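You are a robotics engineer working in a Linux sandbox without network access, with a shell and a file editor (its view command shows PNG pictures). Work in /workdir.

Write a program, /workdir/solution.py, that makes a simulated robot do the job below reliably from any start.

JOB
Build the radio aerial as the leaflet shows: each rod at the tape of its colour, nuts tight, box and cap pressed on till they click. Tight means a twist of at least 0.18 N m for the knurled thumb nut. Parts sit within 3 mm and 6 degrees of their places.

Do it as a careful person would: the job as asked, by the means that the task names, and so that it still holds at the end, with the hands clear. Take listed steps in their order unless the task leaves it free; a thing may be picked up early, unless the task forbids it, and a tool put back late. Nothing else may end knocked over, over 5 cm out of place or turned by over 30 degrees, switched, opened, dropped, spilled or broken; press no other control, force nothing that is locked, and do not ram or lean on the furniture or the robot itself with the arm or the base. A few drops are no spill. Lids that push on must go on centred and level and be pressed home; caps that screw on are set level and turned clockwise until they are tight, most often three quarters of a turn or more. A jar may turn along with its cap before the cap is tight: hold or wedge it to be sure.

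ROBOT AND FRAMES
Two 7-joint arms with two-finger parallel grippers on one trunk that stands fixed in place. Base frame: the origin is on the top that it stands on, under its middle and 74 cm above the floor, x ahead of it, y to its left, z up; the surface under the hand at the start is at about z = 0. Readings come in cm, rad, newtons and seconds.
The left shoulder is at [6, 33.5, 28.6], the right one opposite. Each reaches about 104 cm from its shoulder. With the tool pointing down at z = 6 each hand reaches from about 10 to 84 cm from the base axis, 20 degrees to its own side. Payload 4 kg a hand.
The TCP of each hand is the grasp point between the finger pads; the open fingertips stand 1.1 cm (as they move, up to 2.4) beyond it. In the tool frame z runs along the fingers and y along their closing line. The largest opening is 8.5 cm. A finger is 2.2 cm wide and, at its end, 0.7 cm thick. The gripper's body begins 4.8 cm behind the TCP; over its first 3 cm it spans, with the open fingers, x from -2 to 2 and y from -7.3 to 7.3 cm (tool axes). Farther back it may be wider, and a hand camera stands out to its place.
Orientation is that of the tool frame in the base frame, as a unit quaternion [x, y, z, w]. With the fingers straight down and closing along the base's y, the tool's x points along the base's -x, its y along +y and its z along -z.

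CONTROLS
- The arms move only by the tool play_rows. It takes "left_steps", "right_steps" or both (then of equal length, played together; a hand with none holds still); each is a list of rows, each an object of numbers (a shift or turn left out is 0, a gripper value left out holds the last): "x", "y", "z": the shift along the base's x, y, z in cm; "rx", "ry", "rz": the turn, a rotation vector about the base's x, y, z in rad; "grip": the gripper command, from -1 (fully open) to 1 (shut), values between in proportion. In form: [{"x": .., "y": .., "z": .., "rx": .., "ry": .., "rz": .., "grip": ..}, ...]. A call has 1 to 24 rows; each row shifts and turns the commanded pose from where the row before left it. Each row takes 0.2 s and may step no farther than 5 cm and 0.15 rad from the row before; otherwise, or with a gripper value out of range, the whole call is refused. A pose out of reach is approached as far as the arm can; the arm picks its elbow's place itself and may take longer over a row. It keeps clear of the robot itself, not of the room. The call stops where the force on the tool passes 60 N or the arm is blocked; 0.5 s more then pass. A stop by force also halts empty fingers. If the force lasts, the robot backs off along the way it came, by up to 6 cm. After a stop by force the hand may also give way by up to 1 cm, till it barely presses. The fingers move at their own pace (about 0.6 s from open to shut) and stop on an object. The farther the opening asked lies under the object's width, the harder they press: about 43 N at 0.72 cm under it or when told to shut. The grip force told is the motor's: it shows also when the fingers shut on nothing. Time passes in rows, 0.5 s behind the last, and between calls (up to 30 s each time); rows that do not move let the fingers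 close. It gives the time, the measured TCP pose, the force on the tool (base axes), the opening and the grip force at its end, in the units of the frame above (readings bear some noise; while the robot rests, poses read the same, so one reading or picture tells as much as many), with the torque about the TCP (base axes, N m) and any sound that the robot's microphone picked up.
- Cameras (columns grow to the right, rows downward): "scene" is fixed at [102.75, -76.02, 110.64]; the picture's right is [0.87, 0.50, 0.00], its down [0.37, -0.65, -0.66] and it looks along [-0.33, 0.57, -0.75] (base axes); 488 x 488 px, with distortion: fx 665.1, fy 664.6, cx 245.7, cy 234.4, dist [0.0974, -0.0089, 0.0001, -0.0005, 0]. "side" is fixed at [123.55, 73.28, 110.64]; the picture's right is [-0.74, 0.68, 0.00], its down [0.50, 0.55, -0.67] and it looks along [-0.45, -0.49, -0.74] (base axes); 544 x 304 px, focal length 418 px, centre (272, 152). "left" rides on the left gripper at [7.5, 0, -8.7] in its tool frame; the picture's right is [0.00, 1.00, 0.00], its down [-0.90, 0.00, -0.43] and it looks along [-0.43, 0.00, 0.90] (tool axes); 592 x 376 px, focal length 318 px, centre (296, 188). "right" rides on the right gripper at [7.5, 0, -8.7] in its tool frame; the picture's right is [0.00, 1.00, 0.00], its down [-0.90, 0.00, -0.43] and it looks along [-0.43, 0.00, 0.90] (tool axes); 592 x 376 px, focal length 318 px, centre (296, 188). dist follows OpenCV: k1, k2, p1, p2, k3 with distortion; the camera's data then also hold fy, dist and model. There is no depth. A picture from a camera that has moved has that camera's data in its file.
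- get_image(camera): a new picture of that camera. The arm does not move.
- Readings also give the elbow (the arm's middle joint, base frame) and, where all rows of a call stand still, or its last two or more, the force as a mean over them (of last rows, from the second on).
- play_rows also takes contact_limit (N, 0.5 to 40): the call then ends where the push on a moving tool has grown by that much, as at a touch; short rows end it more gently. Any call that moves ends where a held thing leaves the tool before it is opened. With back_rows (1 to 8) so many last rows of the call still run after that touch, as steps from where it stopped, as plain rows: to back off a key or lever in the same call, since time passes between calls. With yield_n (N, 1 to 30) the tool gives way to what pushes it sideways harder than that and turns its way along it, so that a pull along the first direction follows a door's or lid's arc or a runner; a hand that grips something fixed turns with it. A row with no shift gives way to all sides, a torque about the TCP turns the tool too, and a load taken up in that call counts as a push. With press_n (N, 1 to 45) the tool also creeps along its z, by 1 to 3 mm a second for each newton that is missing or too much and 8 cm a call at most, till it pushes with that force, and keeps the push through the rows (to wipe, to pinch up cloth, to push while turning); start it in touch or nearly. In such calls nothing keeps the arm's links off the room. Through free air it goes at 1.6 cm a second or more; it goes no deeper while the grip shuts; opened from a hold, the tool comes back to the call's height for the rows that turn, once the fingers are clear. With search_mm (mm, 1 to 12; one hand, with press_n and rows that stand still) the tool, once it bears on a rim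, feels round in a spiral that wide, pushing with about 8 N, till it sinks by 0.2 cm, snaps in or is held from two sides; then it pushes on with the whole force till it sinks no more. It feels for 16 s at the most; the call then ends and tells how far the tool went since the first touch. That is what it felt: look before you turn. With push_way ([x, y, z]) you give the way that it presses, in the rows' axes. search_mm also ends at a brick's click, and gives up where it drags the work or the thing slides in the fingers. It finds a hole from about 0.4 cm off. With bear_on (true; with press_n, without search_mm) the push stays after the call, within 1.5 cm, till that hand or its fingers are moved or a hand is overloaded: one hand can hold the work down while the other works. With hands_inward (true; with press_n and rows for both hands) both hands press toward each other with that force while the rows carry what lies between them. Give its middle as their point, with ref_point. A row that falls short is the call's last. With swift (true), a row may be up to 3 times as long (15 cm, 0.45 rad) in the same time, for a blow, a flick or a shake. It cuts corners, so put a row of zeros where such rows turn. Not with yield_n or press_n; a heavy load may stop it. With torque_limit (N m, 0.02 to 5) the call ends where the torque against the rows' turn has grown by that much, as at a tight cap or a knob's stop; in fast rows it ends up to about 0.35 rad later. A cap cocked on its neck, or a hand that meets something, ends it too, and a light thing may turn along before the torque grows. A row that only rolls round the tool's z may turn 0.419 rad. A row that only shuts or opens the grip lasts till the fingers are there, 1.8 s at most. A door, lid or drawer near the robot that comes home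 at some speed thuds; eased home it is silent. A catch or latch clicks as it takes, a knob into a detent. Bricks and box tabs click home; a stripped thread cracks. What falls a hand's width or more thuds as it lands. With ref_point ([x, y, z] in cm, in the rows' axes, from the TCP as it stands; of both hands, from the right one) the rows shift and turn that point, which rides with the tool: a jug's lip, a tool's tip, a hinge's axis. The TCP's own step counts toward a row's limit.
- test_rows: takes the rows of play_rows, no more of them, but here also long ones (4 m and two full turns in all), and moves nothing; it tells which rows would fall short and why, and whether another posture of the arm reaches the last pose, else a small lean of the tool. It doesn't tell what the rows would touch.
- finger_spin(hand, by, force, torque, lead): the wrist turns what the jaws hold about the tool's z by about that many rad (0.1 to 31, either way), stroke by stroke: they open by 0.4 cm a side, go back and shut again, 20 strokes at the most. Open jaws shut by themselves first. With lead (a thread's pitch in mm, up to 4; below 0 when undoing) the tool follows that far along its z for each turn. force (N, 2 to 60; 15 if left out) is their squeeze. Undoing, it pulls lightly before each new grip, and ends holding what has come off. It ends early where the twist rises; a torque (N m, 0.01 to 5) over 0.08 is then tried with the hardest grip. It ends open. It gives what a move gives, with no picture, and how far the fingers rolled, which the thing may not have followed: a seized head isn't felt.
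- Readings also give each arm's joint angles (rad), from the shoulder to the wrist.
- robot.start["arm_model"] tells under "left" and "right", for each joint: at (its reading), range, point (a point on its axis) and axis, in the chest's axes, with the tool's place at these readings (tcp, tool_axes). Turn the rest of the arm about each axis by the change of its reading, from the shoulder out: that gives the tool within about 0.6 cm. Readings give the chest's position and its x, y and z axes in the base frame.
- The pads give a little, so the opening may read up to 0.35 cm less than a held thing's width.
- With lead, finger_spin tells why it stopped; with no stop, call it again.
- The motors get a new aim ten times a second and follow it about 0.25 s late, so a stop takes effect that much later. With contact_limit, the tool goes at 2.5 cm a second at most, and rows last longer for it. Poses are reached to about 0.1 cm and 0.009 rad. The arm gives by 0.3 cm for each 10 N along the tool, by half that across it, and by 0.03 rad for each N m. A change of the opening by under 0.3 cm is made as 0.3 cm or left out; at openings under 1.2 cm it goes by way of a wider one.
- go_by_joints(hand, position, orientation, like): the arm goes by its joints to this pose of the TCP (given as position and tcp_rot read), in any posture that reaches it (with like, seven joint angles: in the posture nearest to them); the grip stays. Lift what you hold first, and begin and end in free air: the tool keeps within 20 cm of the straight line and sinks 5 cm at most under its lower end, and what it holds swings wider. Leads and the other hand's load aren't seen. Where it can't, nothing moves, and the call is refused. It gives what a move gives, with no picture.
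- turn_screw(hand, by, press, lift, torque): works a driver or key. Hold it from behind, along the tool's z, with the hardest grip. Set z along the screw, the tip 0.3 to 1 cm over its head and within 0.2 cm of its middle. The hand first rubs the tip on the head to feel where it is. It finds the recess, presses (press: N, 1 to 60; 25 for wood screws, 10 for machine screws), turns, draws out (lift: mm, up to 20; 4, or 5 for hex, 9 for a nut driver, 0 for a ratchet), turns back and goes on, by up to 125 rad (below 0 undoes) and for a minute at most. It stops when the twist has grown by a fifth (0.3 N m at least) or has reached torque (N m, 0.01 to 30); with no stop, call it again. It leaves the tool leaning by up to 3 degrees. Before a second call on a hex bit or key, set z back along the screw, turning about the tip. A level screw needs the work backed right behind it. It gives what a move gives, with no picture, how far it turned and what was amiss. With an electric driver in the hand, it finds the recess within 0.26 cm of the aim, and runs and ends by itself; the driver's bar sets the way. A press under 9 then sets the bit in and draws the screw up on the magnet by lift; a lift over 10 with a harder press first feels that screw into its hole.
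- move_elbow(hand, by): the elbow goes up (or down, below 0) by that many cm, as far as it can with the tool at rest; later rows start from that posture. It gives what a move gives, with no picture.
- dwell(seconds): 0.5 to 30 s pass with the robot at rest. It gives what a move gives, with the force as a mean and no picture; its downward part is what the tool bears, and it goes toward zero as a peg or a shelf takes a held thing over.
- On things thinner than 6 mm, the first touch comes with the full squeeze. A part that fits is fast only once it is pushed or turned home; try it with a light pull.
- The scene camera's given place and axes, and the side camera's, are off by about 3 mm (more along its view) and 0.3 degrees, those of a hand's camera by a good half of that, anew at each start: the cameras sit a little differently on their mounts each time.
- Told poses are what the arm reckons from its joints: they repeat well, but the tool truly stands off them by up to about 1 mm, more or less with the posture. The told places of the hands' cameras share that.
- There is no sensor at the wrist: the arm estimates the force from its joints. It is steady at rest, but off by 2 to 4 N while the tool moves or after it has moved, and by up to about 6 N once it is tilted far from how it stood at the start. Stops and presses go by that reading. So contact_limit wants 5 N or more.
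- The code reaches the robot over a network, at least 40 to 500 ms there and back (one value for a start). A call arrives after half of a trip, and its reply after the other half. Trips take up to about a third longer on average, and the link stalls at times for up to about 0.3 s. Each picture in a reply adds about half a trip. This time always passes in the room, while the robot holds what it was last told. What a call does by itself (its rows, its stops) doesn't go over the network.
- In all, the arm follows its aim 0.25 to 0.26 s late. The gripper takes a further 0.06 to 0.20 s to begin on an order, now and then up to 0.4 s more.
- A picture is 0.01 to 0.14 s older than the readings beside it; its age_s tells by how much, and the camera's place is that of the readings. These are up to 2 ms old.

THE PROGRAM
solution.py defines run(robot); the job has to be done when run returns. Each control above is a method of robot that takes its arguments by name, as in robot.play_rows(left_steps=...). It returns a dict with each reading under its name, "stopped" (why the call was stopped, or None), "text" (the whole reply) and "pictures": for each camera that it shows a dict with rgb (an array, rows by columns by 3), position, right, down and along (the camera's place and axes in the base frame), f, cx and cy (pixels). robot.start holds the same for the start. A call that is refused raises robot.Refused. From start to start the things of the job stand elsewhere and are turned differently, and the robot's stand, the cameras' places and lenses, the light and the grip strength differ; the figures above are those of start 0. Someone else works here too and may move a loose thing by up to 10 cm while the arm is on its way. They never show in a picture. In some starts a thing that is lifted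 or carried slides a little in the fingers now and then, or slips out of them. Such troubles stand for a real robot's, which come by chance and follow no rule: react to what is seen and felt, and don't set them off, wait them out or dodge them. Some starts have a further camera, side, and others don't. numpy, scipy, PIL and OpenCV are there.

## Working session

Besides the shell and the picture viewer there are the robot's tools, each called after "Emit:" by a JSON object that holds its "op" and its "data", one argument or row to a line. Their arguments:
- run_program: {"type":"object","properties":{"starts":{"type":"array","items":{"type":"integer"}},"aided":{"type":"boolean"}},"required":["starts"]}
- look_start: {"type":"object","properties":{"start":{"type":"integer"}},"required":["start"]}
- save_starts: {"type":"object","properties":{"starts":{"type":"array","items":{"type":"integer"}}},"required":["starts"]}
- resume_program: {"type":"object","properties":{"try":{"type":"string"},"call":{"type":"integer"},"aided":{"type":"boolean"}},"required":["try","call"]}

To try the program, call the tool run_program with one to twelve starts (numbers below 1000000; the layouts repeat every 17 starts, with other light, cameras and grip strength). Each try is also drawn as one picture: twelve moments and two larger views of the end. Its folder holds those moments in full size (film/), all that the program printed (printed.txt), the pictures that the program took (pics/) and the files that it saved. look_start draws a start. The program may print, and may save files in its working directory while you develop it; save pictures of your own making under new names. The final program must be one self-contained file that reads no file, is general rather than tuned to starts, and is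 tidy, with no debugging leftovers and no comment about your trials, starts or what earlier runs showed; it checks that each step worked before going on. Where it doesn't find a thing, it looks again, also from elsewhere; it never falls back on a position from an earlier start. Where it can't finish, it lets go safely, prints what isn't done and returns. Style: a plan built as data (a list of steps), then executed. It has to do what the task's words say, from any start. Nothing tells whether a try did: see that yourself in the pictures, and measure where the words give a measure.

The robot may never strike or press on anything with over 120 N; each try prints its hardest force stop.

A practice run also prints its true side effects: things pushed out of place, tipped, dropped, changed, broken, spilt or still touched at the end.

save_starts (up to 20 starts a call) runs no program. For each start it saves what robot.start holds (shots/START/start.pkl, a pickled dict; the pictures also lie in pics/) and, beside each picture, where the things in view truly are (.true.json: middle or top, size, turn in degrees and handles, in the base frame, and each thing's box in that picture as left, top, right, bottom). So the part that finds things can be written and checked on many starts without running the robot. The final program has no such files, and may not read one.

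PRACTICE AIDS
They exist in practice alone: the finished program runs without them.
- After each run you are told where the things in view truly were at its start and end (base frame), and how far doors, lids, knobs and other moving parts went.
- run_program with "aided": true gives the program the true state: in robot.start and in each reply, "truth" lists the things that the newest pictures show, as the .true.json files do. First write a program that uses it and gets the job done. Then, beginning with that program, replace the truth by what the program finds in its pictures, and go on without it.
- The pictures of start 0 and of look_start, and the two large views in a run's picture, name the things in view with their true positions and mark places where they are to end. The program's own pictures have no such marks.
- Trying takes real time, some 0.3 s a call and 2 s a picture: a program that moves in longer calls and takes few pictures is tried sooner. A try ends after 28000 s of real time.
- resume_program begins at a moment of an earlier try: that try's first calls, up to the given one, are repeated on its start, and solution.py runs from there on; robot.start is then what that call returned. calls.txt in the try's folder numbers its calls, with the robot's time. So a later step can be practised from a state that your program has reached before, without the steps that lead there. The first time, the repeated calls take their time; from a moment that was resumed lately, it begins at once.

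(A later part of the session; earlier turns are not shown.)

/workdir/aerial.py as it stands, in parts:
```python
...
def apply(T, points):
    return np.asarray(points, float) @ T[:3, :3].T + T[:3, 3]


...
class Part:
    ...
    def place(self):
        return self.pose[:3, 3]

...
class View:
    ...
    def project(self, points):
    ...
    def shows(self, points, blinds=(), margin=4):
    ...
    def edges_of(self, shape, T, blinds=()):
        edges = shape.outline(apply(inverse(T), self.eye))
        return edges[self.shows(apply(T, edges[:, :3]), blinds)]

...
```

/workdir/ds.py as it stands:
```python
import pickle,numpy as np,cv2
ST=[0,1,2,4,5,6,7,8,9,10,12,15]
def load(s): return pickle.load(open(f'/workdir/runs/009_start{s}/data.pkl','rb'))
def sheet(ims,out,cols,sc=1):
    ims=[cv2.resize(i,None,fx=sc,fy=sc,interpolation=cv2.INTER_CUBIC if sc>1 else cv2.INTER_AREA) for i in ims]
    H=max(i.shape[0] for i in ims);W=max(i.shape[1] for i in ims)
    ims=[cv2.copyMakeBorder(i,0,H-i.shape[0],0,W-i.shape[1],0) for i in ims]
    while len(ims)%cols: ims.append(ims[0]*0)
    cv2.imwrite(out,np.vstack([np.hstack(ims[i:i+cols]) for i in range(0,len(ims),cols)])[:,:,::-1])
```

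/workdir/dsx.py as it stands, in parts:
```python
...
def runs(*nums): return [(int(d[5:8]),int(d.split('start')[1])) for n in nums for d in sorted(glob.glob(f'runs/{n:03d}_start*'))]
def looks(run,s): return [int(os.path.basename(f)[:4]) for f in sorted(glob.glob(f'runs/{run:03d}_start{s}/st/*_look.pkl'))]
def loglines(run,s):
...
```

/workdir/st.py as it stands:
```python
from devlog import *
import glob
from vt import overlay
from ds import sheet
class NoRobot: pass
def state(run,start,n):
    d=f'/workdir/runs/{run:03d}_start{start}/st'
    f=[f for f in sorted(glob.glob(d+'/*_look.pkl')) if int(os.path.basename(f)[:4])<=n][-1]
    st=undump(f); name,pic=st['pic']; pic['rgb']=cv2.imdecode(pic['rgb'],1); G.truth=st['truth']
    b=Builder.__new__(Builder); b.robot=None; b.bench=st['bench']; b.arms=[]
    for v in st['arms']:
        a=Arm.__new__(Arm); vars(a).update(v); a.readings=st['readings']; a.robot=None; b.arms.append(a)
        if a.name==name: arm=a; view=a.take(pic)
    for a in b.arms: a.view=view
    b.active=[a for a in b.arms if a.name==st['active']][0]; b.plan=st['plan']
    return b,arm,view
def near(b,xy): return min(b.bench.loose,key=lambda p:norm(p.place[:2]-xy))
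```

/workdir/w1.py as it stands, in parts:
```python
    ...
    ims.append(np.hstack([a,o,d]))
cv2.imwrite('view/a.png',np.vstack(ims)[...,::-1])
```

Emit:
{"op": "run_program", "data": {
  "starts": [40,41,42,43,44,45],
  "aided": true
}}

```text
start 40: the program ran to its end; ended at 1136 s after 522 calls; force stops 0; side effects: none; picture: runs/019_start40/film.png
truly, at the start (base frame, cm): rod saddle middle [42.7, 4.0, 2.0], turned 94.0 degrees; red-tipped rod middle [48.0, 43.0, 2.6], turned 90.0 degrees; rod saddle middle [58.1, 9.5, 2.0], turned -136.0 degrees; yellow-tipped rod middle [48.0, 33.4, 2.6], turned 90.0 degrees; rod saddle middle [43.5, -8.6, 2.0], turned 146.0 degrees; green-tipped rod middle [48.0, 47.8, 2.6], turned 90.0 degrees; rod saddle middle [41.1, 9.0, 2.0], turned 166.0 degrees; blue-tipped rod middle [48.0, 38.2, 2.6], turned 90.0 degrees; knurled thumb nut middle [56.7, -23.4, 1.6], turned -172.0 degrees; knurled thumb nut middle [51.5, -25.5, 1.6], turned 90.0 degrees; knurled thumb nut middle [45.0, -19.2, 1.6], turned -102.0 degrees; knurled thumb nut middle [30.9, -21.9, 0.9], turned 63.0 degrees; feed box middle [42.9, -28.8, 2.7], turned 111.0 degrees; weather cap middle [49.1, -32.3, 1.9], turned -61.0 degrees; aerial boom middle [48.0, 8.0, 5.3], turned 90.0 degrees; aerial board middle [48.0, 8.0, 2.1], turned 90.0 degrees
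truly, at the end (base frame, cm): rod saddle middle [48.0, 1.1, 4.8], turned 90.0 degrees; red-tipped rod middle [48.1, -8.9, 5.8], turned 90.0 degrees; rod saddle middle [48.1, 25.1, 4.8], turned -91.0 degrees; yellow-tipped rod middle [48.0, 1.1, 5.8], turned -90.0 degrees; rod saddle middle [48.0, -8.9, 4.8], turned 90.0 degrees; green-tipped rod middle [48.1, 12.9, 5.8], turned 90.0 degrees; rod saddle middle [48.0, 13.0, 4.8], turned 90.0 degrees; blue-tipped rod middle [48.0, 25.1, 5.8], turned 90.0 degrees; knurled thumb nut middle [48.0, -9.0, 7.6], turned -166.0 degrees; knurled thumb nut middle [48.0, 1.0, 7.6], turned 92.0 degrees; knurled thumb nut middle [48.1, 13.0, 7.6], turned -103.0 degrees; knurled thumb nut middle [48.1, 25.0, 7.6], turned 71.0 degrees; feed box middle [48.1, 7.0, 6.2], turned 91.0 degrees; weather cap middle [48.1, 7.0, 8.3], turned -60.0 degrees
The aerial is built.

start 41: the program ran to its end; ended at 778 s after 375 calls; force stops 0; side effects: none; picture: runs/019_start41/film.png
truly, at the start (base frame, cm): rod saddle middle [49.2, -31.5, 2.0], turned 130.0 degrees; red-tipped rod middle [78.5, 17.7, 2.6], turned 45.0 degrees; rod saddle middle [40.4, -12.4, 2.0], turned 3.0 degrees; yellow-tipped rod middle [71.7, 10.9, 2.6], turned 45.0 degrees; rod saddle middle [54.9, -22.0, 2.0], turned -54.0 degrees; green-tipped rod middle [81.9, 21.1, 2.6], turned 45.0 degrees; rod saddle middle [9.1, -7.5, 1.1], turned -123.0 degrees; blue-tipped rod middle [75.1, 14.3, 2.6], turned 45.0 degrees; knurled thumb nut middle [39.8, -38.1, 1.6], turned 13.0 degrees; knurled thumb nut middle [41.2, -26.3, 1.6], turned 68.0 degrees; knurled thumb nut middle [34.2, -23.8, 1.6], turned 152.0 degrees; knurled thumb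 nut middle [34.9, -16.8, 1.6], turned -45.0 degrees; feed box middle [29.7, -33.8, 2.7], turned 167.0 degrees; weather cap middle [33.6, -41.6, 1.9], turned -98.0 degrees; aerial leaflet middle [30.8, 14.1, 13.3], turned 35.0 degrees; aerial boom middle [53.7, -7.1, 5.3], turned 45.0 degrees
truly, at the end (base frame, cm): rod saddle middle [65.8, 5.0, 4.8], turned 45.0 degrees; red-tipped rod middle [79.6, 8.4, 3.4], turned 135.0 degrees; rod saddle middle [41.6, -19.1, 4.8], turned 45.0 degrees; yellow-tipped rod middle [71.7, 10.9, 2.6], turned 45.0 degrees; rod saddle middle [57.2, -3.6, 4.8], turned -135.0 degrees; green-tipped rod middle [81.9, 21.1, 2.6], turned 45.0 degrees; rod saddle middle [48.8, -12.0, 4.8], turned -135.0 degrees; blue-tipped rod middle [75.2, 14.4, 2.6], turned 45.0 degrees; knurled thumb nut middle [39.8, -38.1, 1.6], turned 13.0 degrees; knurled thumb nut middle [41.2, -26.3, 1.6], turned 68.0 degrees; knurled thumb nut middle [34.2, -23.8, 1.6], turned 152.0 degrees; knurled thumb nut middle [34.9, -16.8, 1.6], turned -45.0 degrees; feed box middle [29.7, -33.8, 2.7], turned 167.0 degrees; weather cap middle [33.6, -41.6, 1.9], turned -98.0 degrees; jar of marmalade middle [52.3, 60.8, 17.0], turned -55.0 degrees; jar of rosella jam middle [45.3, 67.9, 17.0], turned -55.0 degrees
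GAVE UP red rod the rod slipped out of the fingers
Not done (the rod slipped out of the fingers): red rod, yellow rod, green rod, blue rod, thumb nut on the red rod, thumb nut on the yellow rod, thumb nut on the green rod, thumb nut on the blue rod, feed box, weather cap.

start 42: the program ran to its end; ended at 1022 s after 628 calls; force stops 0; side effects: none; picture: runs/019_start42/film.png
truly, at the start (base frame, cm): rod saddle middle [53.4, -0.7, 2.0], turned 95.0 degrees; red-tipped rod middle [58.0, 53.0, 2.6], turned 90.0 degrees; rod saddle middle [73.5, -8.8, 2.0], turned -49.0 degrees; yellow-tipped rod middle [58.0, 43.4, 2.6], turned 90.0 degrees; rod saddle middle [64.3, 1.0, 2.0], turned -77.0 degrees; green-tipped rod middle [58.0, 57.8, 2.6], turned 90.0 degrees; rod saddle middle [51.3, 4.6, 2.0], turned -160.0 degrees; blue-tipped rod middle [58.0, 48.2, 2.6], turned 90.0 degrees; knurled thumb nut middle [69.8, -16.6, 1.6], turned -62.0 degrees; knurled thumb nut middle [61.5, -15.5, 1.6], turned 90.0 degrees; knurled thumb nut middle [54.5, -15.5, 1.6], turned 90.0 degrees; knurled thumb nut middle [44.7, -16.4, 1.6], turned 121.0 degrees; feed box middle [52.5, -24.3, 2.7], turned 2.0 degrees; weather cap middle [65.2, -21.2, 1.9], turned 111.0 degrees; aerial leaflet middle [28.7, 21.5, 13.3], turned 95.0 degrees; aerial boom middle [58.0, 18.0, 5.3], turned 90.0 degrees
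truly, at the end (base frame, cm): rod saddle middle [58.0, 1.0, 4.8], turned 89.0 degrees; red-tipped rod middle [58.0, 1.0, 5.8], turned -90.0 degrees; rod saddle middle [58.1, 23.0, 4.8], turned 89.0 degrees; yellow-tipped rod middle [58.1, 11.0, 5.8], turned 91.0 degrees; rod saddle middle [58.1, 11.0, 4.8], turned -90.0 degrees; green-tipped rod middle [58.1, 23.0, 5.8], turned 89.0 degrees; rod saddle middle [58.0, 35.0, 4.8], turned -90.0 degrees; blue-tipped rod middle [58.1, 35.0, 5.8], turned -90.0 degrees; knurled thumb nut middle [58.1, 35.1, 7.6], turned 44.0 degrees; knurled thumb nut middle [58.1, 23.1, 7.6], turned 90.0 degrees; knurled thumb nut middle [58.1, 11.1, 7.6], turned 91.0 degrees; knurled thumb nut middle [58.0, 1.1, 7.6], turned 122.0 degrees; feed box middle [58.1, 17.1, 6.2], turned 90.0 degrees; weather cap middle [58.1, 17.1, 8.3], turned 110.0 degrees; jar of marmalade middle [9.0, 65.0, 17.0], turned -10.0 degrees; aerial leaflet middle [28.7, 21.5, 13.3], turned 95.0 degrees
The aerial is built.

start 43: the program ran to its end; ended at 1277 s after 716 calls; force stops 0; side effects: none; picture: runs/019_start43/film.png
truly, at the start (base frame, cm): rod saddle middle [71.8, -11.2, 2.0], turned 144.0 degrees; red-tipped rod middle [58.0, 53.0, 2.6], turned 90.0 degrees; rod saddle middle [73.5, -18.0, 2.0], turned 159.0 degrees; yellow-tipped rod middle [58.0, 43.4, 2.6], turned 90.0 degrees; rod saddle middle [74.7, 15.7, 1.8], turned 18.0 degrees; green-tipped rod middle [58.0, 57.8, 2.6], turned 90.0 degrees; rod saddle middle [49.4, 10.1, 2.0], turned -152.0 degrees; blue-tipped rod middle [58.0, 48.2, 2.6], turned 90.0 degrees; knurled thumb nut middle [68.6, -4.3, 1.6], turned -22.0 degrees; knurled thumb nut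 middle [58.0, -15.9, 1.6], turned 44.0 degrees; knurled thumb nut middle [56.5, -7.7, 1.6], turned 158.0 degrees; knurled thumb nut middle [47.4, -5.4, 1.6], turned 134.0 degrees; feed box middle [53.7, -21.6, 2.7], turned -138.0 degrees; weather cap middle [59.8, -20.4, 1.9], turned -175.0 degrees; aerial leaflet middle [27.9, 25.0, 13.3], turned 82.0 degrees; aerial boom middle [58.0, 18.0, 5.3], turned 90.0 degrees
truly, at the end (base frame, cm): rod saddle middle [58.0, 1.0, 4.8], turned 90.0 degrees; red-tipped rod middle [57.9, 1.1, 5.8], turned -90.0 degrees; rod saddle middle [58.0, 23.0, 4.8], turned 90.0 degrees; yellow-tipped rod middle [58.1, 11.0, 5.8], turned 90.0 degrees; rod saddle middle [58.0, 11.0, 4.8], turned 89.0 degrees; green-tipped rod middle [58.0, 23.0, 5.8], turned 90.0 degrees; rod saddle middle [58.0, 35.0, 4.8], turned -90.0 degrees; blue-tipped rod middle [58.1, 35.0, 5.8], turned 90.0 degrees; knurled thumb nut middle [58.0, 23.1, 7.6], turned -17.0 degrees; knurled thumb nut middle [58.7, 13.1, 6.0], turned -17.0 degrees; knurled thumb nut middle [58.0, 1.1, 7.6], turned 162.0 degrees; knurled thumb nut middle [58.0, 11.1, 7.6], turned 134.0 degrees; feed box middle [58.0, 17.1, 6.2], turned 90.0 degrees; weather cap middle [58.0, 17.1, 8.3], turned -129.0 degrees; aerial leaflet middle [27.9, 25.0, 13.3], turned 82.0 degrees; jar of marmalade middle [9.0, 65.0, 17.0], turned -10.0 degrees
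GAVE UP thumb nut on the blue rod no loose nut is to be seen
The aerial is built.

start 44: the program ran to its end; ended at 561 s after 199 calls; force stops 0; side effects: none; picture: runs/019_start44/film.png
truly, at the start (base frame, cm): rod saddle middle [53.4, -15.0, 2.0], turned -89.0 degrees; red-tipped rod middle [58.0, 43.0, 2.6], turned 90.0 degrees; rod saddle middle [76.4, -16.1, 1.3], turned 157.0 degrees; yellow-tipped rod middle [58.0, 33.4, 2.6], turned 90.0 degrees; rod saddle middle [52.9, 5.4, 2.0], turned -90.0 degrees; green-tipped rod middle [58.0, 47.8, 2.6], turned 90.0 degrees; rod saddle middle [50.5, 11.3, 2.0], turned 132.0 degrees; blue-tipped rod middle [58.0, 38.2, 2.6], turned 90.0 degrees; knurled thumb nut middle [75.0, -27.3, 0.9], turned 96.0 degrees; knurled thumb nut middle [63.6, -23.1, 1.6], turned 176.0 degrees; knurled thumb nut middle [59.0, -24.3, 1.6], turned -107.0 degrees; knurled thumb nut middle [44.6, -21.8, 1.6], turned 90.0 degrees; feed box middle [50.3, -34.4, 2.7], turned 12.0 degrees; weather cap middle [61.3, -34.2, 1.9], turned 55.0 degrees; aerial leaflet middle [28.7, 16.7, 13.3], turned 91.0 degrees; aerial boom middle [58.0, 8.0, 5.3], turned 90.0 degrees
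truly, at the end (base frame, cm): rod saddle middle [57.9, 0.9, 4.8], turned -90.0 degrees; red-tipped rod middle [58.0, 43.0, 2.6], turned 90.0 degrees; rod saddle middle [57.9, -8.9, 4.8], turned 90.0 degrees; yellow-tipped rod middle [58.0, 33.4, 2.6], turned 90.0 degrees; rod saddle middle [54.0, -0.2, 2.2], turned 52.0 degrees; green-tipped rod middle [58.0, 47.8, 2.6], turned 90.0 degrees; rod saddle middle [58.0, 13.0, 4.8], turned 90.0 degrees; blue-tipped rod middle [58.0, 38.2, 2.6], turned 90.0 degrees; knurled thumb nut middle [75.0, -27.3, 0.9], turned 96.0 degrees; knurled thumb nut middle [63.6, -23.1, 1.6], turned 176.0 degrees; knurled thumb nut middle [59.0, -24.3, 1.6], turned -107.0 degrees; knurled thumb nut middle [44.6, -21.8, 1.6], turned 90.0 degrees; feed box middle [50.3, -34.4, 2.7], turned 12.0 degrees; weather cap middle [61.3, -34.2, 1.9], turned 55.0 degrees; jar of marmalade middle [9.0, 55.0, 17.0], turned -10.0 degrees
GAVE UP saddle at the blue tape no hand can take the saddle
Not done (no hand can take the saddle): saddle at the blue tape, red rod, yellow rod, green rod, blue rod, thumb nut on the red rod, thumb nut on the yellow rod, thumb nut on the green rod, thumb nut on the blue rod, feed box, weather cap.

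start 45: the program ran to its end; ended at 899 s after 447 calls; force stops 0; side effects: none; picture: runs/019_start45/film.png
truly, at the start (base frame, cm): rod saddle middle [64.4, -13.1, 2.0], turned 31.0 degrees; red-tipped rod middle [58.0, 43.0, 2.6], turned 90.0 degrees; rod saddle middle [53.2, -8.6, 2.0], turned 33.0 degrees; yellow-tipped rod middle [58.0, 33.4, 2.6], turned 90.0 degrees; rod saddle middle [73.3, -9.7, 2.0], turned -158.0 degrees; green-tipped rod middle [58.0, 47.8, 2.6], turned 90.0 degrees; rod saddle middle [35.4, -19.5, 1.1], turned -113.0 degrees; blue-tipped rod middle [58.0, 38.2, 2.6], turned 90.0 degrees; knurled thumb nut middle [73.4, -26.9, 1.6], turned 10.0 degrees; knurled thumb nut middle [62.7, -20.2, 1.6], turned 108.0 degrees; knurled thumb nut middle [56.0, -22.1, 1.6], turned 156.0 degrees; knurled thumb nut middle [51.3, -14.1, 1.6], turned -135.0 degrees; feed box middle [53.0, -31.5, 3.4], turned 90.0 degrees; weather cap middle [58.1, -32.5, 1.9], turned 169.0 degrees; aerial leaflet middle [30.4, 13.0, 13.3], turned 90.0 degrees; aerial boom middle [58.0, 8.0, 5.3], turned 90.0 degrees
truly, at the end (base frame, cm): rod saddle middle [58.0, 13.1, 4.8], turned 90.0 degrees; red-tipped rod middle [58.0, -9.0, 5.8], turned 93.0 degrees; rod saddle middle [58.0, -9.0, 4.8], turned 92.0 degrees; yellow-tipped rod middle [58.0, 1.1, 5.8], turned 90.0 degrees; rod saddle middle [58.0, 25.0, 4.8], turned -90.0 degrees; green-tipped rod middle [58.0, 13.1, 5.8], turned 90.0 degrees; rod saddle middle [58.0, 1.1, 4.8], turned -90.0 degrees; blue-tipped rod middle [58.0, 25.1, 5.8], turned 90.0 degrees; knurled thumb nut middle [58.0, -8.9, 7.6], turned 12.0 degrees; knurled thumb nut middle [58.0, 13.1,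 7.6], turned 107.0 degrees; knurled thumb nut middle [58.0, 1.1, 7.6], turned 153.0 degrees; knurled thumb nut middle [58.0, 25.1, 7.6], turned -138.0 degrees; feed box middle [52.0, -5.7, 3.0], turned 98.0 degrees; weather cap middle [58.1, -32.5, 1.9], turned 169.0 degrees; jar of marmalade middle [9.0, 55.0, 17.0], turned -10.0 degrees
GAVE UP feed box no hand can take the box
Not done (no hand can take the box): feed box, weather cap.
```

```bash
cd /workdir && for s in 40 41 42 43 44 45; do echo == $s; grep -h "TROUBLE\|DROP\|GAVE" runs/019_start$s/log.txt | grep -v "slipped out of the fingers @ check_hold < follow < travel" | awk '{$2="";print}' | sed 's/TROUBLE //; s/@.*//' | cut -c1-70 | tr '\n' ';' | cut -c1-1800; echo; tail -1 runs/019_start$s/log.txt; done
```

```text
== 40
24  no hand can take the saddle ;27  the saddle is not where it was ;104  DROP saddle 9 of 17;204  DROP rod 6 of 20;213  the rod is not where it was ;229  the rod is not where it was ;237  the rod is not where it was ;320  DROP nut 1 of 10;377  DROP nut 1 of 23;412  DROP nut 6 of 31;418  the nut is not where it was ;

 522 1135.9 END cpu 238
== 41
97  DROP saddle 11 of 17;150  the rod is not where it was ;169  DROP rod 13 of 31;182  the rod lies otherwise than it seemed ;191  the rod lies otherwise than it seemed ;204  the fingers did not close on the rod as they should ;213  the rod lies otherwise than it seemed ;314  the rod is not where it was ;331  the rod is not where it was ;337  the rod is not where it was ;374  GAVE UP red rod the rod slipped out of the fingers;

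 375  777.5 END cpu 219
== 42
131  DROP rod 24 of 31;141  the rod is not where it was ;149  the rod lies otherwise than it seemed ;159  the rod lies otherwise than it seemed ;168  the rod lies otherwise than it seemed ;177  the rod lies otherwise than it seemed ;182  the rod is not where it was ;260  DROP rod 3 of 8;273  the rod lies otherwise than it seemed ;327  DROP nut 10 of 14;403  no hand can take the nut ;406  no hand can take the nut ;409  no hand can take the nut ;413  no hand can take the nut ;416  no hand can take the nut ;427  DROP nut 5 of 24;491  the nut does not go on ;542  DROP box 2 of 23;

 628 1021.5 END cpu 143
== 43
79  the saddle does not go on ;121  DROP saddle 0 of 12;171  the saddle is not where it was ;184  the saddle slipped out of the fingers ;250  DROP rod 15 of 25;311  DROP rod 1 of 4;350  DROP rod 14 of 19;411  DROP nut 2 of 11;446  DROP nut 0 of 14;482  DROP nut 14 of 19;496  the nut slipped out of the fingers ;583  GAVE UP thumb nut on the blue rod no loose nut is to be seen;664  DROP cap 9 of 23;

 716 1276.5 END cpu 126
== 44
31  DROP saddle 2 of 12;95  no hand can take the saddle ;99  no hand can take the saddle ;147  no hand can take the saddle ;150  no hand can take the saddle ;153  no hand can take the saddle ;157  no hand can take the saddle ;161  no hand can take the saddle ;165  no hand can take the saddle ;168  no hand can take the saddle ;171  no hand can take the saddle ;174  no hand can take the saddle ;177  no hand can take the saddle ;180  no hand can take the saddle ;184  no hand can take the saddle ;188  no hand can take the saddle ;192  no hand can take the saddle ;195  no hand can take the saddle ;198  no hand can take the saddle ;198  GAVE UP saddle at the blue tape no hand can take the saddle;

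 199  561.3 END cpu 227
== 45
140  DROP rod 18 of 29;223  DROP rod 6 of 19;347  DROP nut 19 of 25;386  DROP box 15 of 24;394  the box is not where it was ;400  the box is not where it was ;406  the box is not where it was ;409  no hand can take the box ;412  no hand can take the box ;416  no hand can take the box ;419  no hand can take the box ;422  no hand can take the box ;426  no hand can take the box ;429  no hand can take the box ;433  no hand can take the box ;436  no hand can take the box ;439  no hand can take the box ;443  no hand can take the box ;446  no hand can take the box ;446  GAVE UP feed box no hand can take the box;

 447  898.6 END cpu 215
```

```bash
cd /workdir && ./L 19 44 22 110 | cut -c1-170 | grep -v "track\|seated\|grasp moved" | head -70
```

```text
  23   59.9   refit saddle [50.34 11.24  1.98] yaw 132 tilt 0  (err [-0.16 -0.06 -0.02] true yaw 132.0 tilt 0) share 0.76
  23   59.9   refit saddle [52.74  5.34  1.98] yaw 89 tilt 0  (err [-0.16 -0.06 -0.02] true yaw -90.0 tilt 0) share 0.63
  24   59.9 pick left final saddle [52.74  5.34  1.98] yaw 89 tilt 0  (err [-0.16 -0.06 -0.02] true yaw -90.0 tilt 0) lean 0/0 open 4.2 width 2.6
  27   68.5   refit saddle [52.73  5.34  1.98] yaw 90 tilt 0  (err [-0.17 -0.06 -0.02] true yaw -90.0 tilt 0) share 0.70
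  31   76.8  > thread_on
  31   76.8 DROP saddle 2 of 12
  32   78.7 TROUBLE the saddle slipped out of the fingers @ check_hold < follow < travel
  32   78.7  > recover
  36   86.4   refit saddle [ 76.46 -16.14   1.29] yaw 8 tilt 90  (err [ 0.06 -0.04 -0.01] true yaw 157.0 tilt 90) share 0.80
  37   86.4 pick right to [47.76  0.92  2.2 ] saddle [ 76.46 -16.14   1.29] yaw 8 tilt 90  (err [ 0.06 -0.04 -0.01] true yaw 157.0 tilt 90) lean 15/15 open 5.2 width 3.6
  40   96.3   refit saddle [ 76.45 -16.13   1.3 ] yaw 3 tilt 90  (err [ 0.05 -0.03  0.  ] true yaw 157.0 tilt 90) share 0.76
  44  104.9  > put_down
  46  110.8   + new saddle [53.96 -1.02  2.19] yaw 60 tilt 90  (err [-0.04 -0.82 -0.01] true yaw 46.0 tilt 90)
  54  123.9   refit saddle [54.03 -0.25  2.2 ] yaw -102 tilt 90  (err [ 0.03 -0.05 -0.  ] true yaw 42.0 tilt 90) share 0.80
  54  123.9   refit saddle [47.79  0.94  2.2 ] yaw -41 tilt 90  (err [ 0.09 -0.06  0.  ] true yaw 149.0 tilt 90) share 0.86
  54  123.9   ~ moved saddle [54.03 -0.25  2.2 ] yaw -102 tilt 90  (err [ 0.03 -0.05 -0.  ] true yaw 42.0 tilt 90)
  55  123.9 pick right to [47.75 -7.08  1.98] saddle [47.79  0.94  2.2 ] yaw -41 tilt 90  (err [ 0.09 -0.06  0.  ] true yaw 149.0 tilt 90) lean 30/60 open 5.2 width 3.6
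  58  131.1   refit saddle [47.77  0.94  2.19] yaw 152 tilt 90  (err [ 0.07 -0.06 -0.01] true yaw 149.0 tilt 90) share 0.69
  62  139.7  > put_down
  73  160.7   refit saddle [47.73 -7.11  1.98] yaw 90 tilt 0  (err [ 0.03 -0.11 -0.02] true yaw 90.0 tilt 0) share 0.82
  74  160.7 pick right final saddle [47.73 -7.11  1.98] yaw 90 tilt 0  (err [ 0.03 -0.11 -0.02] true yaw 90.0 tilt 0) lean 0/0 open 5.2 width 3.6
  77  166.2   refit saddle [47.76 -7.07  1.98] yaw 90 tilt 0  (err [ 0.06 -0.07 -0.02] true yaw 90.0 tilt 0) share 0.79
  81  174.7  > thread_on
  91  191.2 ==== STEP saddle at the yellow tape cpu 49
  95  196.2   refit saddle [54.01 -0.28  2.2 ] yaw -117 tilt 90  (err [ 0.01 -0.08 -0.  ] true yaw 47.0 tilt 90) share 0.86
  95  196.2 TROUBLE no hand can take the saddle @ advance < do < do2
  95  196.2  > recover
  99  212.3   refit saddle [54.02 -0.27  2.2 ] yaw -118 tilt 90  (err [ 0.02 -0.07 -0.  ] true yaw 47.0 tilt 90) share 0.83
  99  212.3 TROUBLE no hand can take the saddle @ advance < do < do2
  99  212.3  > recover
 102  223.9   refit saddle [ 53.49 -15.02   1.98] yaw 91 tilt 0  (err [ 0.09 -0.02 -0.02] true yaw -89.0 tilt 0) share 0.74
 103  223.9 pick right final saddle [ 53.49 -15.02   1.98] yaw 91 tilt 0  (err [ 0.09 -0.02 -0.02] true yaw -89.0 tilt 0) lean 0/0 open 4.2 width 2.6
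 106  231.4   refit saddle [ 53.48 -15.01   1.98] yaw 91 tilt 0  (err [ 0.08 -0.01 -0.02] true yaw -89.0 tilt 0) share 0.71
 110  239.7  > thread_on
```

```bash
cd /workdir && cat > show.py <<'EOF'
"""show.py run start n... : hand pictures with the known parts' outlines after an update"""
from st import *
run,s=map(int,sys.argv[1:3]); ims=[]
for n in map(int,sys.argv[3:]):
    b,arm,view=state(run,s,n); im=cv2.resize(view.rgb.astype(np.uint8),None,fx=1.3,fy=1.3,interpolation=cv2.INTER_CUBIC)
    later=[k for k in sorted(int(os.path.basename(f)[:4]) for f in glob.glob(f'runs/{run:03d}_start{s}/st/*_look.pkl')) if k>n]
    bench=state(run,s,later[0])[0].bench if later else b.bench
    for p in bench.loose:
        if view.shows(p.place[None],margin=-100)[0]:
            for q in view.project(apply(p.pose,view.edges_of(p.kind.shape,p.pose)[::2,:3])): cv2.circle(im,tuple(((q+0.5)*1.3).astype(int)),1,(0,255,0),-1)
    cv2.putText(im,str(n),(5,20),0,0.7,(255,0,255),2); ims.append(im)
if len(ims)%2 and len(ims)>1: ims.append(0*ims[0])
cv2.imwrite('view/a.png',(np.vstack([np.hstack(ims[i:i+2]) for i in range(0,len(ims),2)]))[...,::-1])
EOF
python3 show.py 19 44 95 99 147 161
```

```text
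(no output)
```

View /workdir/view/a.png

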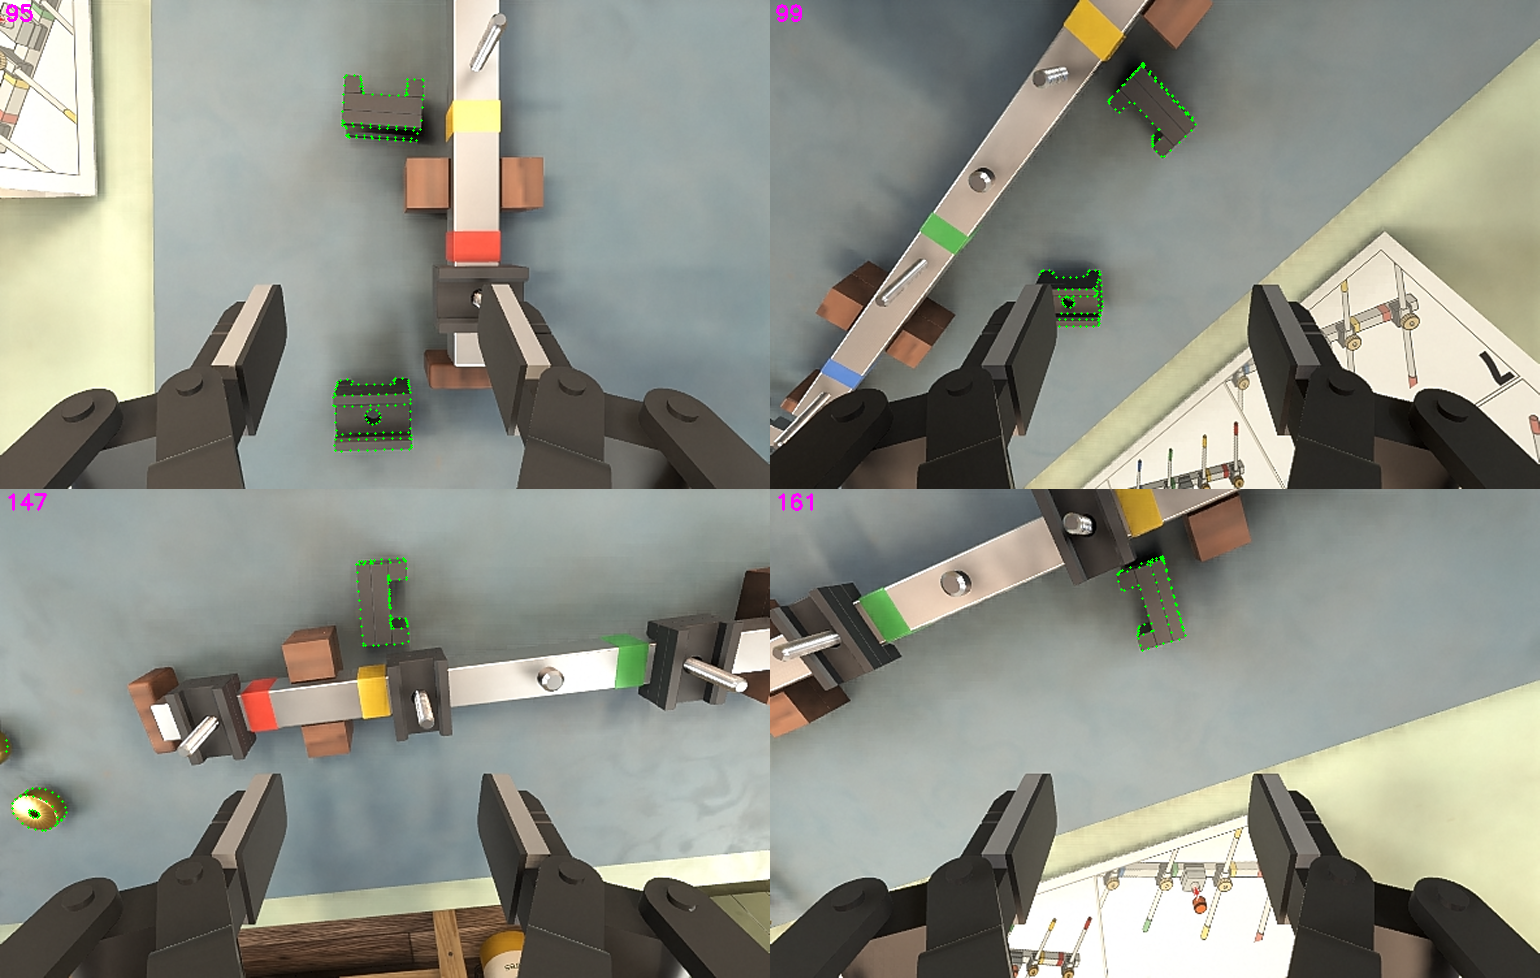

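```bash
cd /workdir && ./L 19 45 384 412 | cut -c1-150 | grep -v "track\|seated\|grasp moved" | head -40; python3 show.py 19 45 394 400 409 416
```

```text
 386  701.4  > thread_on
 386  701.4 DROP box 15 of 24
 387  705.9 TROUBLE the box slipped out of the fingers @ check_hold < follow < travel
 387  705.9  > recover
 387  705.9  > view_of
 391  709.6   + new box [52.14 -5.71  3.59] yaw 98 tilt 7  (err [ 0.14 -0.01  0.59] true yaw 98.0 tilt 123)
 394  713.3   refit box None 
 394  713.3   - gone box [52.14 -5.71  3.59] yaw 98 tilt 7  (err [ 0.14 -0.01  0.59] true yaw 98.0 tilt 123)
 394  713.3 TROUBLE the box is not where it was @ inspect < advance < do
 394  713.3  > recover
 394  713.3  > view_of
 397  720.4   + new box [51.5  -5.71  2.87] yaw -83 tilt 95  (err [-0.5  -0.01 -0.13] true yaw 98.0 tilt 123)
 400  724.0   refit box None 
 400  724.0   - gone box [51.5  -5.71  2.87] yaw -83 tilt 95  (err [-0.5  -0.01 -0.13] true yaw 98.0 tilt 123)
 400  724.0 TROUBLE the box is not where it was @ inspect < advance < do
 400  724.0  > recover
 400  724.0  > view_of
 403  731.1   + new box [52.17 -5.76  3.67] yaw 98 tilt 8  (err [ 0.17 -0.06  0.67] true yaw 98.0 tilt 123)
 406  734.5   refit box None 
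 406  734.5   - gone box [52.17 -5.76  3.67] yaw 98 tilt 8  (err [ 0.17 -0.06  0.67] true yaw 98.0 tilt 123)
 406  734.5   + new box [52.34 -5.83  2.88] yaw -82 tilt 85  (err [ 0.34 -0.13 -0.12] true yaw 98.0 tilt 123)
 406  734.5 TROUBLE the box is not where it was @ inspect < advance < do
 406  734.5  > recover
 409  741.0   refit box [51.87 -5.81  2.96] yaw -82 tilt 123  (err [-0.13 -0.11 -0.04] true yaw 98.0 tilt 123) share 0.60
 409  741.0   ~ moved box [51.87 -5.81  2.96] yaw -82 tilt 123  (err [-0.13 -0.11 -0.04] true yaw 98.0 tilt 123)
 409  741.0 TROUBLE no hand can take the box @ advance < do < do2
 409  741.0  > recover
 412  752.2   refit box [51.9  -5.72  3.  ] yaw -83 tilt 123  (err [-0.1  -0.02 -0.  ] true yaw 98.0 tilt 123) share 0.66
 412  752.2   + new cap [40.28 -9.94  1.37] yaw -159 tilt 106  (err [-17.82  22.56  -0.53] true yaw 169.0 tilt 0)
 412  752.2 TROUBLE no hand can take the box @ advance < do < do2
 412  752.2  > recover
```

View /workdir/view/a.png

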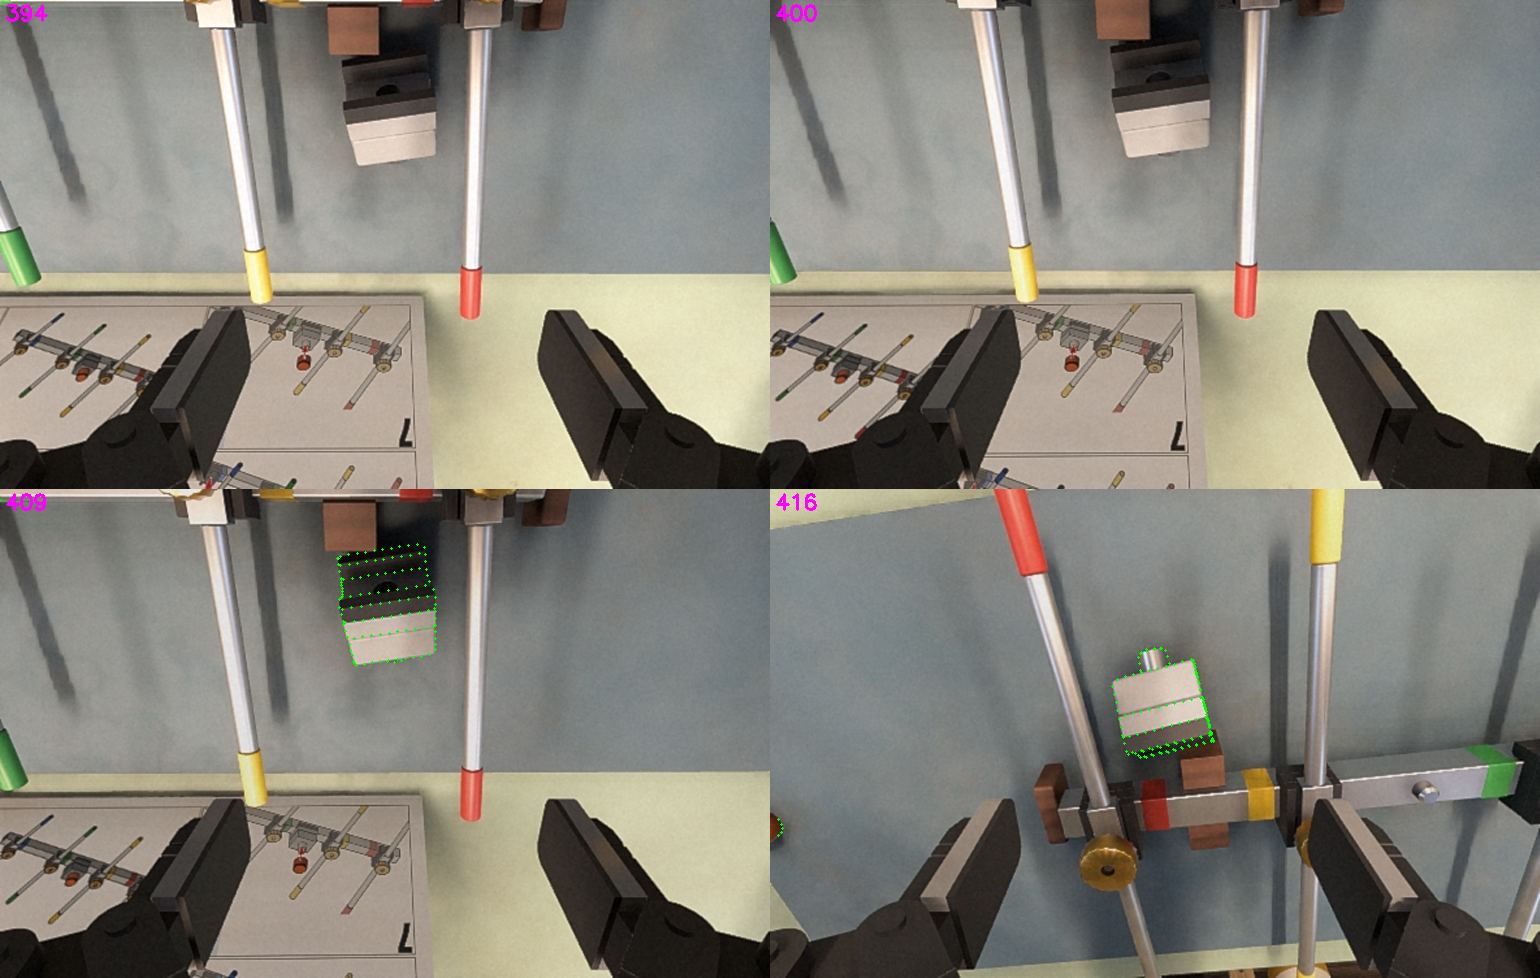

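```bash
cd /workdir && ./L 19 41 140 375 | grep -v "track\|seated\|> \|grasp moved" | sed 's/  */ /g; s/(err/(/; s/true yaw//; s/@.*//' | cut -c1-150 | head -120
```

```text
 146 296.9 ==== STEP red rod cpu 73
 150 301.7 refit rod None 
 150 301.7 - gone red [ 49.28 -10.61 4.5 ] yaw -107 tilt 83 ( [-29.22 -28.31 1.9 ]  45.0 tilt 15)
 150 301.7 TROUBLE the rod is not where it was 
 157 322.1 + new red [78.41 17.67 2.57] yaw 45 tilt 14 ( [-0.09 -0.03 -0.03]  45.0 tilt 15)
 160 329.5 refit blue [74.98 14.2 2.57] yaw 45 tilt 9 ( [-0.12 -0.1 -0.03]  45.0 tilt 15) share 0.63
 160 329.5 refit red [78.43 17.65 2.57] yaw 45 tilt 20 ( [-0.07 -0.05 -0.03]  45.0 tilt 15) share 0.70
 162 334.7 pick left final red [78.43 17.65 2.57] yaw 45 tilt 20 ( [-0.07 -0.05 -0.03]  45.0 tilt 15) lean 20/0 open 3.0 width 1.4
 165 340.6 refit red [78.48 17.55 2.57] yaw 45 tilt 16 ( [-0.02 -0.15 -0.03]  45.0 tilt 15) share 0.87
 169 349.0 DROP rod 13 of 31
 170 351.7 TROUBLE the rod slipped out of the fingers 
 175 357.8 + new red [72.7 11.85 3.07] yaw 45 tilt 58 ( [-0.1 -0.05 -0.13]  -134.0 tilt 120)
 178 362.8 refit red [72.73 11.78 3.13] yaw 46 tilt 46 ( [-0.07 -0.12 -0.07]  -134.0 tilt 120) share 0.76
 178 362.8 ~ moved red [72.73 11.78 3.13] yaw 46 tilt 46 ( [-0.07 -0.12 -0.07]  -134.0 tilt 120)
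 179 362.8 pick left to [78.45 17.59 2.59] red [72.73 11.78 3.13] yaw 46 tilt 46 ( [-0.07 -0.12 -0.07]  -134.0 tilt 120) lean 16/30 open 2.5 width 0.9
 182 369.1 refit red [72.66 11.71 3.13] yaw 45 tilt 48 ( [-0.14 -0.19 -0.07]  -134.0 tilt 120) share 0.87
 182 369.1 TROUBLE the rod lies otherwise than it seemed 
 187 376.2 refit red [72.77 11.8 3.12] yaw 46 tilt 11 ( [-0.03 -0.1 -0.08]  -134.0 tilt 120) share 0.78
 187 376.2 ~ moved red [72.77 11.8 3.12] yaw 46 tilt 11 ( [-0.03 -0.1 -0.08]  -134.0 tilt 120)
 188 376.2 pick left to [78.45 17.59 2.59] red [72.77 11.8 3.12] yaw 46 tilt 11 ( [-0.03 -0.1 -0.08]  -134.0 tilt 120) lean 11/0 open 2.5 width 0.9
 191 382.4 refit red [72.77 11.81 3.12] yaw 45 tilt 65 ( [-0.03 -0.09 -0.08]  -134.0 tilt 120) share 0.76
 191 382.4 TROUBLE the rod lies otherwise than it seemed 
 196 390.1 refit yellow [71.65 10.82 2.57] yaw 45 tilt 13 ( [-0.05 -0.08 -0.03]  45.0 tilt 15) share 0.91
 196 390.1 refit red [72.78 11.85 3.06] yaw 46 tilt 59 ( [-0.02 -0.05 -0.14]  -134.0 tilt 120) share 0.86
 197 390.1 pick left to [78.45 17.59 2.59] red [72.78 11.85 3.06] yaw 46 tilt 59 ( [-0.02 -0.05 -0.14]  -134.0 tilt 120) lean 16/15 open 2.5 width 0.9
 200 400.9 refit red [72.79 11.86 3.06] yaw 46 tilt 60 ( [-0.01 -0.04 -0.14]  -134.0 tilt 120) share 0.89
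 204 409.0 TROUBLE the fingers did not close on the rod as they should 
 209 415.9 refit red [72.75 11.76 3. ] yaw 45 tilt 78 ( [-0.05 -0.14 -0.2 ]  -133.0 tilt 105) share 0.80
 209 415.9 ~ moved red [72.75 11.76 3. ] yaw 45 tilt 78 ( [-0.05 -0.14 -0.2 ]  -133.0 tilt 105)
 210 415.9 pick left to [78.45 17.59 2.59] red [72.75 11.76 3. ] yaw 45 tilt 78 ( [-0.05 -0.14 -0.2 ]  -133.0 tilt 105) lean 12/0 open 2.5 width 0.9
 213 424.8 refit red [72.58 11.63 3. ] yaw 45 tilt 58 ( [-0.22 -0.27 -0.2 ]  -133.0 tilt 105) share 0.80
 213 424.8 TROUBLE the rod lies otherwise than it seemed 
 218 432.5 refit red [72.75 11.75 3.08] yaw 46 tilt 69 ( [-0.05 -0.15 -0.12]  -133.0 tilt 105) share 0.76
 219 432.5 pick left to [78.45 17.59 2.59] red [72.75 11.75 3.08] yaw 46 tilt 69 ( [-0.05 -0.15 -0.12]  -133.0 tilt 105) lean 21/0 open 2.5 width 0.9
 222 442.3 refit red [72.77 11.81 3.08] yaw 46 tilt 71 ( [-0.03 -0.09 -0.12]  -133.0 tilt 105) share 0.91
 236 464.0 refit green [81.81 20.94 2.57] yaw 45 tilt 19 ( [-0.09 -0.16 -0.03]  45.0 tilt 15) share 0.87
 236 464.0 refit red [78.38 17.66 2.57] yaw 45 tilt 74 ( [-0.02 -0.14 -0.03]  45.0 tilt 75) share 0.83
 236 464.0 ~ moved red [78.38 17.66 2.57] yaw 45 tilt 74 ( [-0.02 -0.14 -0.03]  45.0 tilt 75)
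 237 464.0 pick left to [78.45 17.59 2.59] red [78.38 17.66 2.57] yaw 45 tilt 74 ( [-0.02 -0.14 -0.03]  45.0 tilt 75) lean 1/23 open 2.5 width 0.9
 240 472.2 refit red [78.52 17.75 2.57] yaw 46 tilt 64 ( [ 0.12 -0.05 -0.03]  45.0 tilt 75) share 0.64
 254 494.8 refit red [78.58 17.62 2.57] yaw 45 tilt 74 ( [-0.02 -0.08 -0.03]  45.0 tilt 75) share 0.84
 254 494.8 ~ moved red [78.58 17.62 2.57] yaw 45 tilt 74 ( [-0.02 -0.08 -0.03]  45.0 tilt 75)
 255 494.8 pick left to [78.45 17.59 2.59] red [78.58 17.62 2.57] yaw 45 tilt 74 ( [-0.02 -0.08 -0.03]  45.0 tilt 75) lean 1/23 open 2.5 width 0.9
 258 502.7 refit red [78.66 17.73 2.57] yaw 46 tilt 65 ( [ 0.06 0.03 -0.03]  45.0 tilt 75) share 0.65
 272 525.5 refit red [78.52 17.7 2.57] yaw 45 tilt 74 ( [-0.08 -0.1 -0.03]  45.0 tilt 75) share 0.81
 272 525.5 ~ moved red [78.52 17.7 2.57] yaw 45 tilt 74 ( [-0.08 -0.1 -0.03]  45.0 tilt 75)
 273 525.5 pick left to [78.45 17.59 2.59] red [78.52 17.7 2.57] yaw 45 tilt 74 ( [-0.08 -0.1 -0.03]  45.0 tilt 75) lean 1/23 open 2.5 width 0.9
 276 533.7 refit red [78.62 17.83 2.57] yaw 45 tilt 66 ( [ 0.02 0.03 -0.03]  45.0 tilt 75) share 0.67
 290 556.4 refit red [78.45 17.51 2.57] yaw 43 tilt 75 ( [ 0.05 0.11 -0.33]  33.0 tilt 75) share 0.70
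 290 556.4 ~ moved red [78.45 17.51 2.57] yaw 43 tilt 75 ( [ 0.05 0.11 -0.33]  33.0 tilt 75)
 291 556.4 pick left to [78.45 17.59 2.59] red [78.45 17.51 2.57] yaw 43 tilt 75 ( [ 0.05 0.11 -0.33]  33.0 tilt 75) lean 0/23 open 2.5 width 0.9
 294 563.4 refit red [78.35 17.48 2.57] yaw 42 tilt 67 ( [-0.05 0.08 -0.33]  33.0 tilt 75) share 0.59
 308 586.1 refit red [78.57 17.57 2.57] yaw 46 tilt 54 ( [ 0.17 0.27 -0.33]  58.0 tilt 75) share 0.50
 311 586.1 pick left to [78.45 17.59 2.59] red [78.57 17.57 2.57] yaw 46 tilt 54 ( [ 0.17 0.27 -0.33]  58.0 tilt 75) lean 9/45 open 2.5 width 0.9
 314 593.8 refit rod None 
 314 593.8 refit rod None 
 314 593.8 - gone red [78.57 17.57 2.57] yaw 46 tilt 54 ( [ 0.17 0.27 -0.33]  58.0 tilt 75)
 314 593.8 + new cap [66.52 26.78 2.2 ] yaw -37 tilt 80 ( [32.92 68.38 0.3 ]  -98.0 tilt 0)
 314 593.8 TROUBLE the rod is not where it was 
 319 604.9 - gone cap [66.52 26.78 2.2 ] yaw -37 tilt 80 ( [32.92 68.38 0.3 ]  -98.0 tilt 0)
 328 657.2 + new red [ 48.76 -10.61 4.59] yaw -60 tilt 54 ( [-29.64 -27.91 1.69]  58.0 tilt 75)
 331 665.7 refit rod None 
 331 665.7 - gone red [ 48.76 -10.61 4.59] yaw -60 tilt 54 ( [-29.64 -27.91 1.69]  58.0 tilt 75)
 331 665.7 TROUBLE the rod is not where it was 
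 334 673.9 + new red [74.51 5.95 2.69] yaw -9 tilt 80 ( [ -3.89 -11.35 -0.21]  58.0 tilt 75)
 337 686.2 refit rod None 
 337 686.2 - gone red [74.51 5.95 2.69] yaw -9 tilt 80 ( [ -3.89 -11.35 -0.21]  58.0 tilt 75)
 337 686.2 TROUBLE the rod is not where it was 
 343 711.7 + new red [78.2 17.48 2.57] yaw 48 tilt 71 ( [-0.2 0.18 -0.33]  58.0 tilt 75)
 346 719.0 refit red [78.12 17.49 2.57] yaw 48 tilt 74 ( [-0.28 0.19 -0.33]  58.0 tilt 75) share 0.77
 347 719.0 pick left to [78.45 17.59 2.59] red [78.12 17.49 2.57] yaw 48 tilt 74 ( [-0.28 0.19 -0.33]  58.0 tilt 75) lean 1/23 open 2.5 width 0.9
 350 725.9 refit red [78.34 17.34 2.57] yaw 49 tilt 69 ( [-0.06 0.04 -0.33]  58.0 tilt 75) share 0.56
 364 748.2 refit red [78.61 17.64 2.57] yaw 45 tilt 74 ( [-0.09 -0.06 -0.03]  -135.0 tilt 105) share 0.73
 364 748.2 ~ moved red [78.61 17.64 2.57] yaw 45 tilt 74 ( [-0.09 -0.06 -0.03]  -135.0 tilt 105)
 366 755.3 pick right to [78.45 17.59 2.59] red [78.61 17.64 2.57] yaw 45 tilt 74 ( [-0.09 -0.06 -0.03]  -135.0 tilt 105) lean 29/45 open 2.5 width 0.
 369 761.8 refit red [78.6 17.76 2.57] yaw 45 tilt 77 ( [-0.1 0.06 -0.03]  -135.0 tilt 105) share 0.73
 374 773.4 TROUBLE the rod slipped out of the fingers 
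 374 773.4 GAVE UP red rod the rod slipped out of the fingers
 375 777.5 END cpu 219
```

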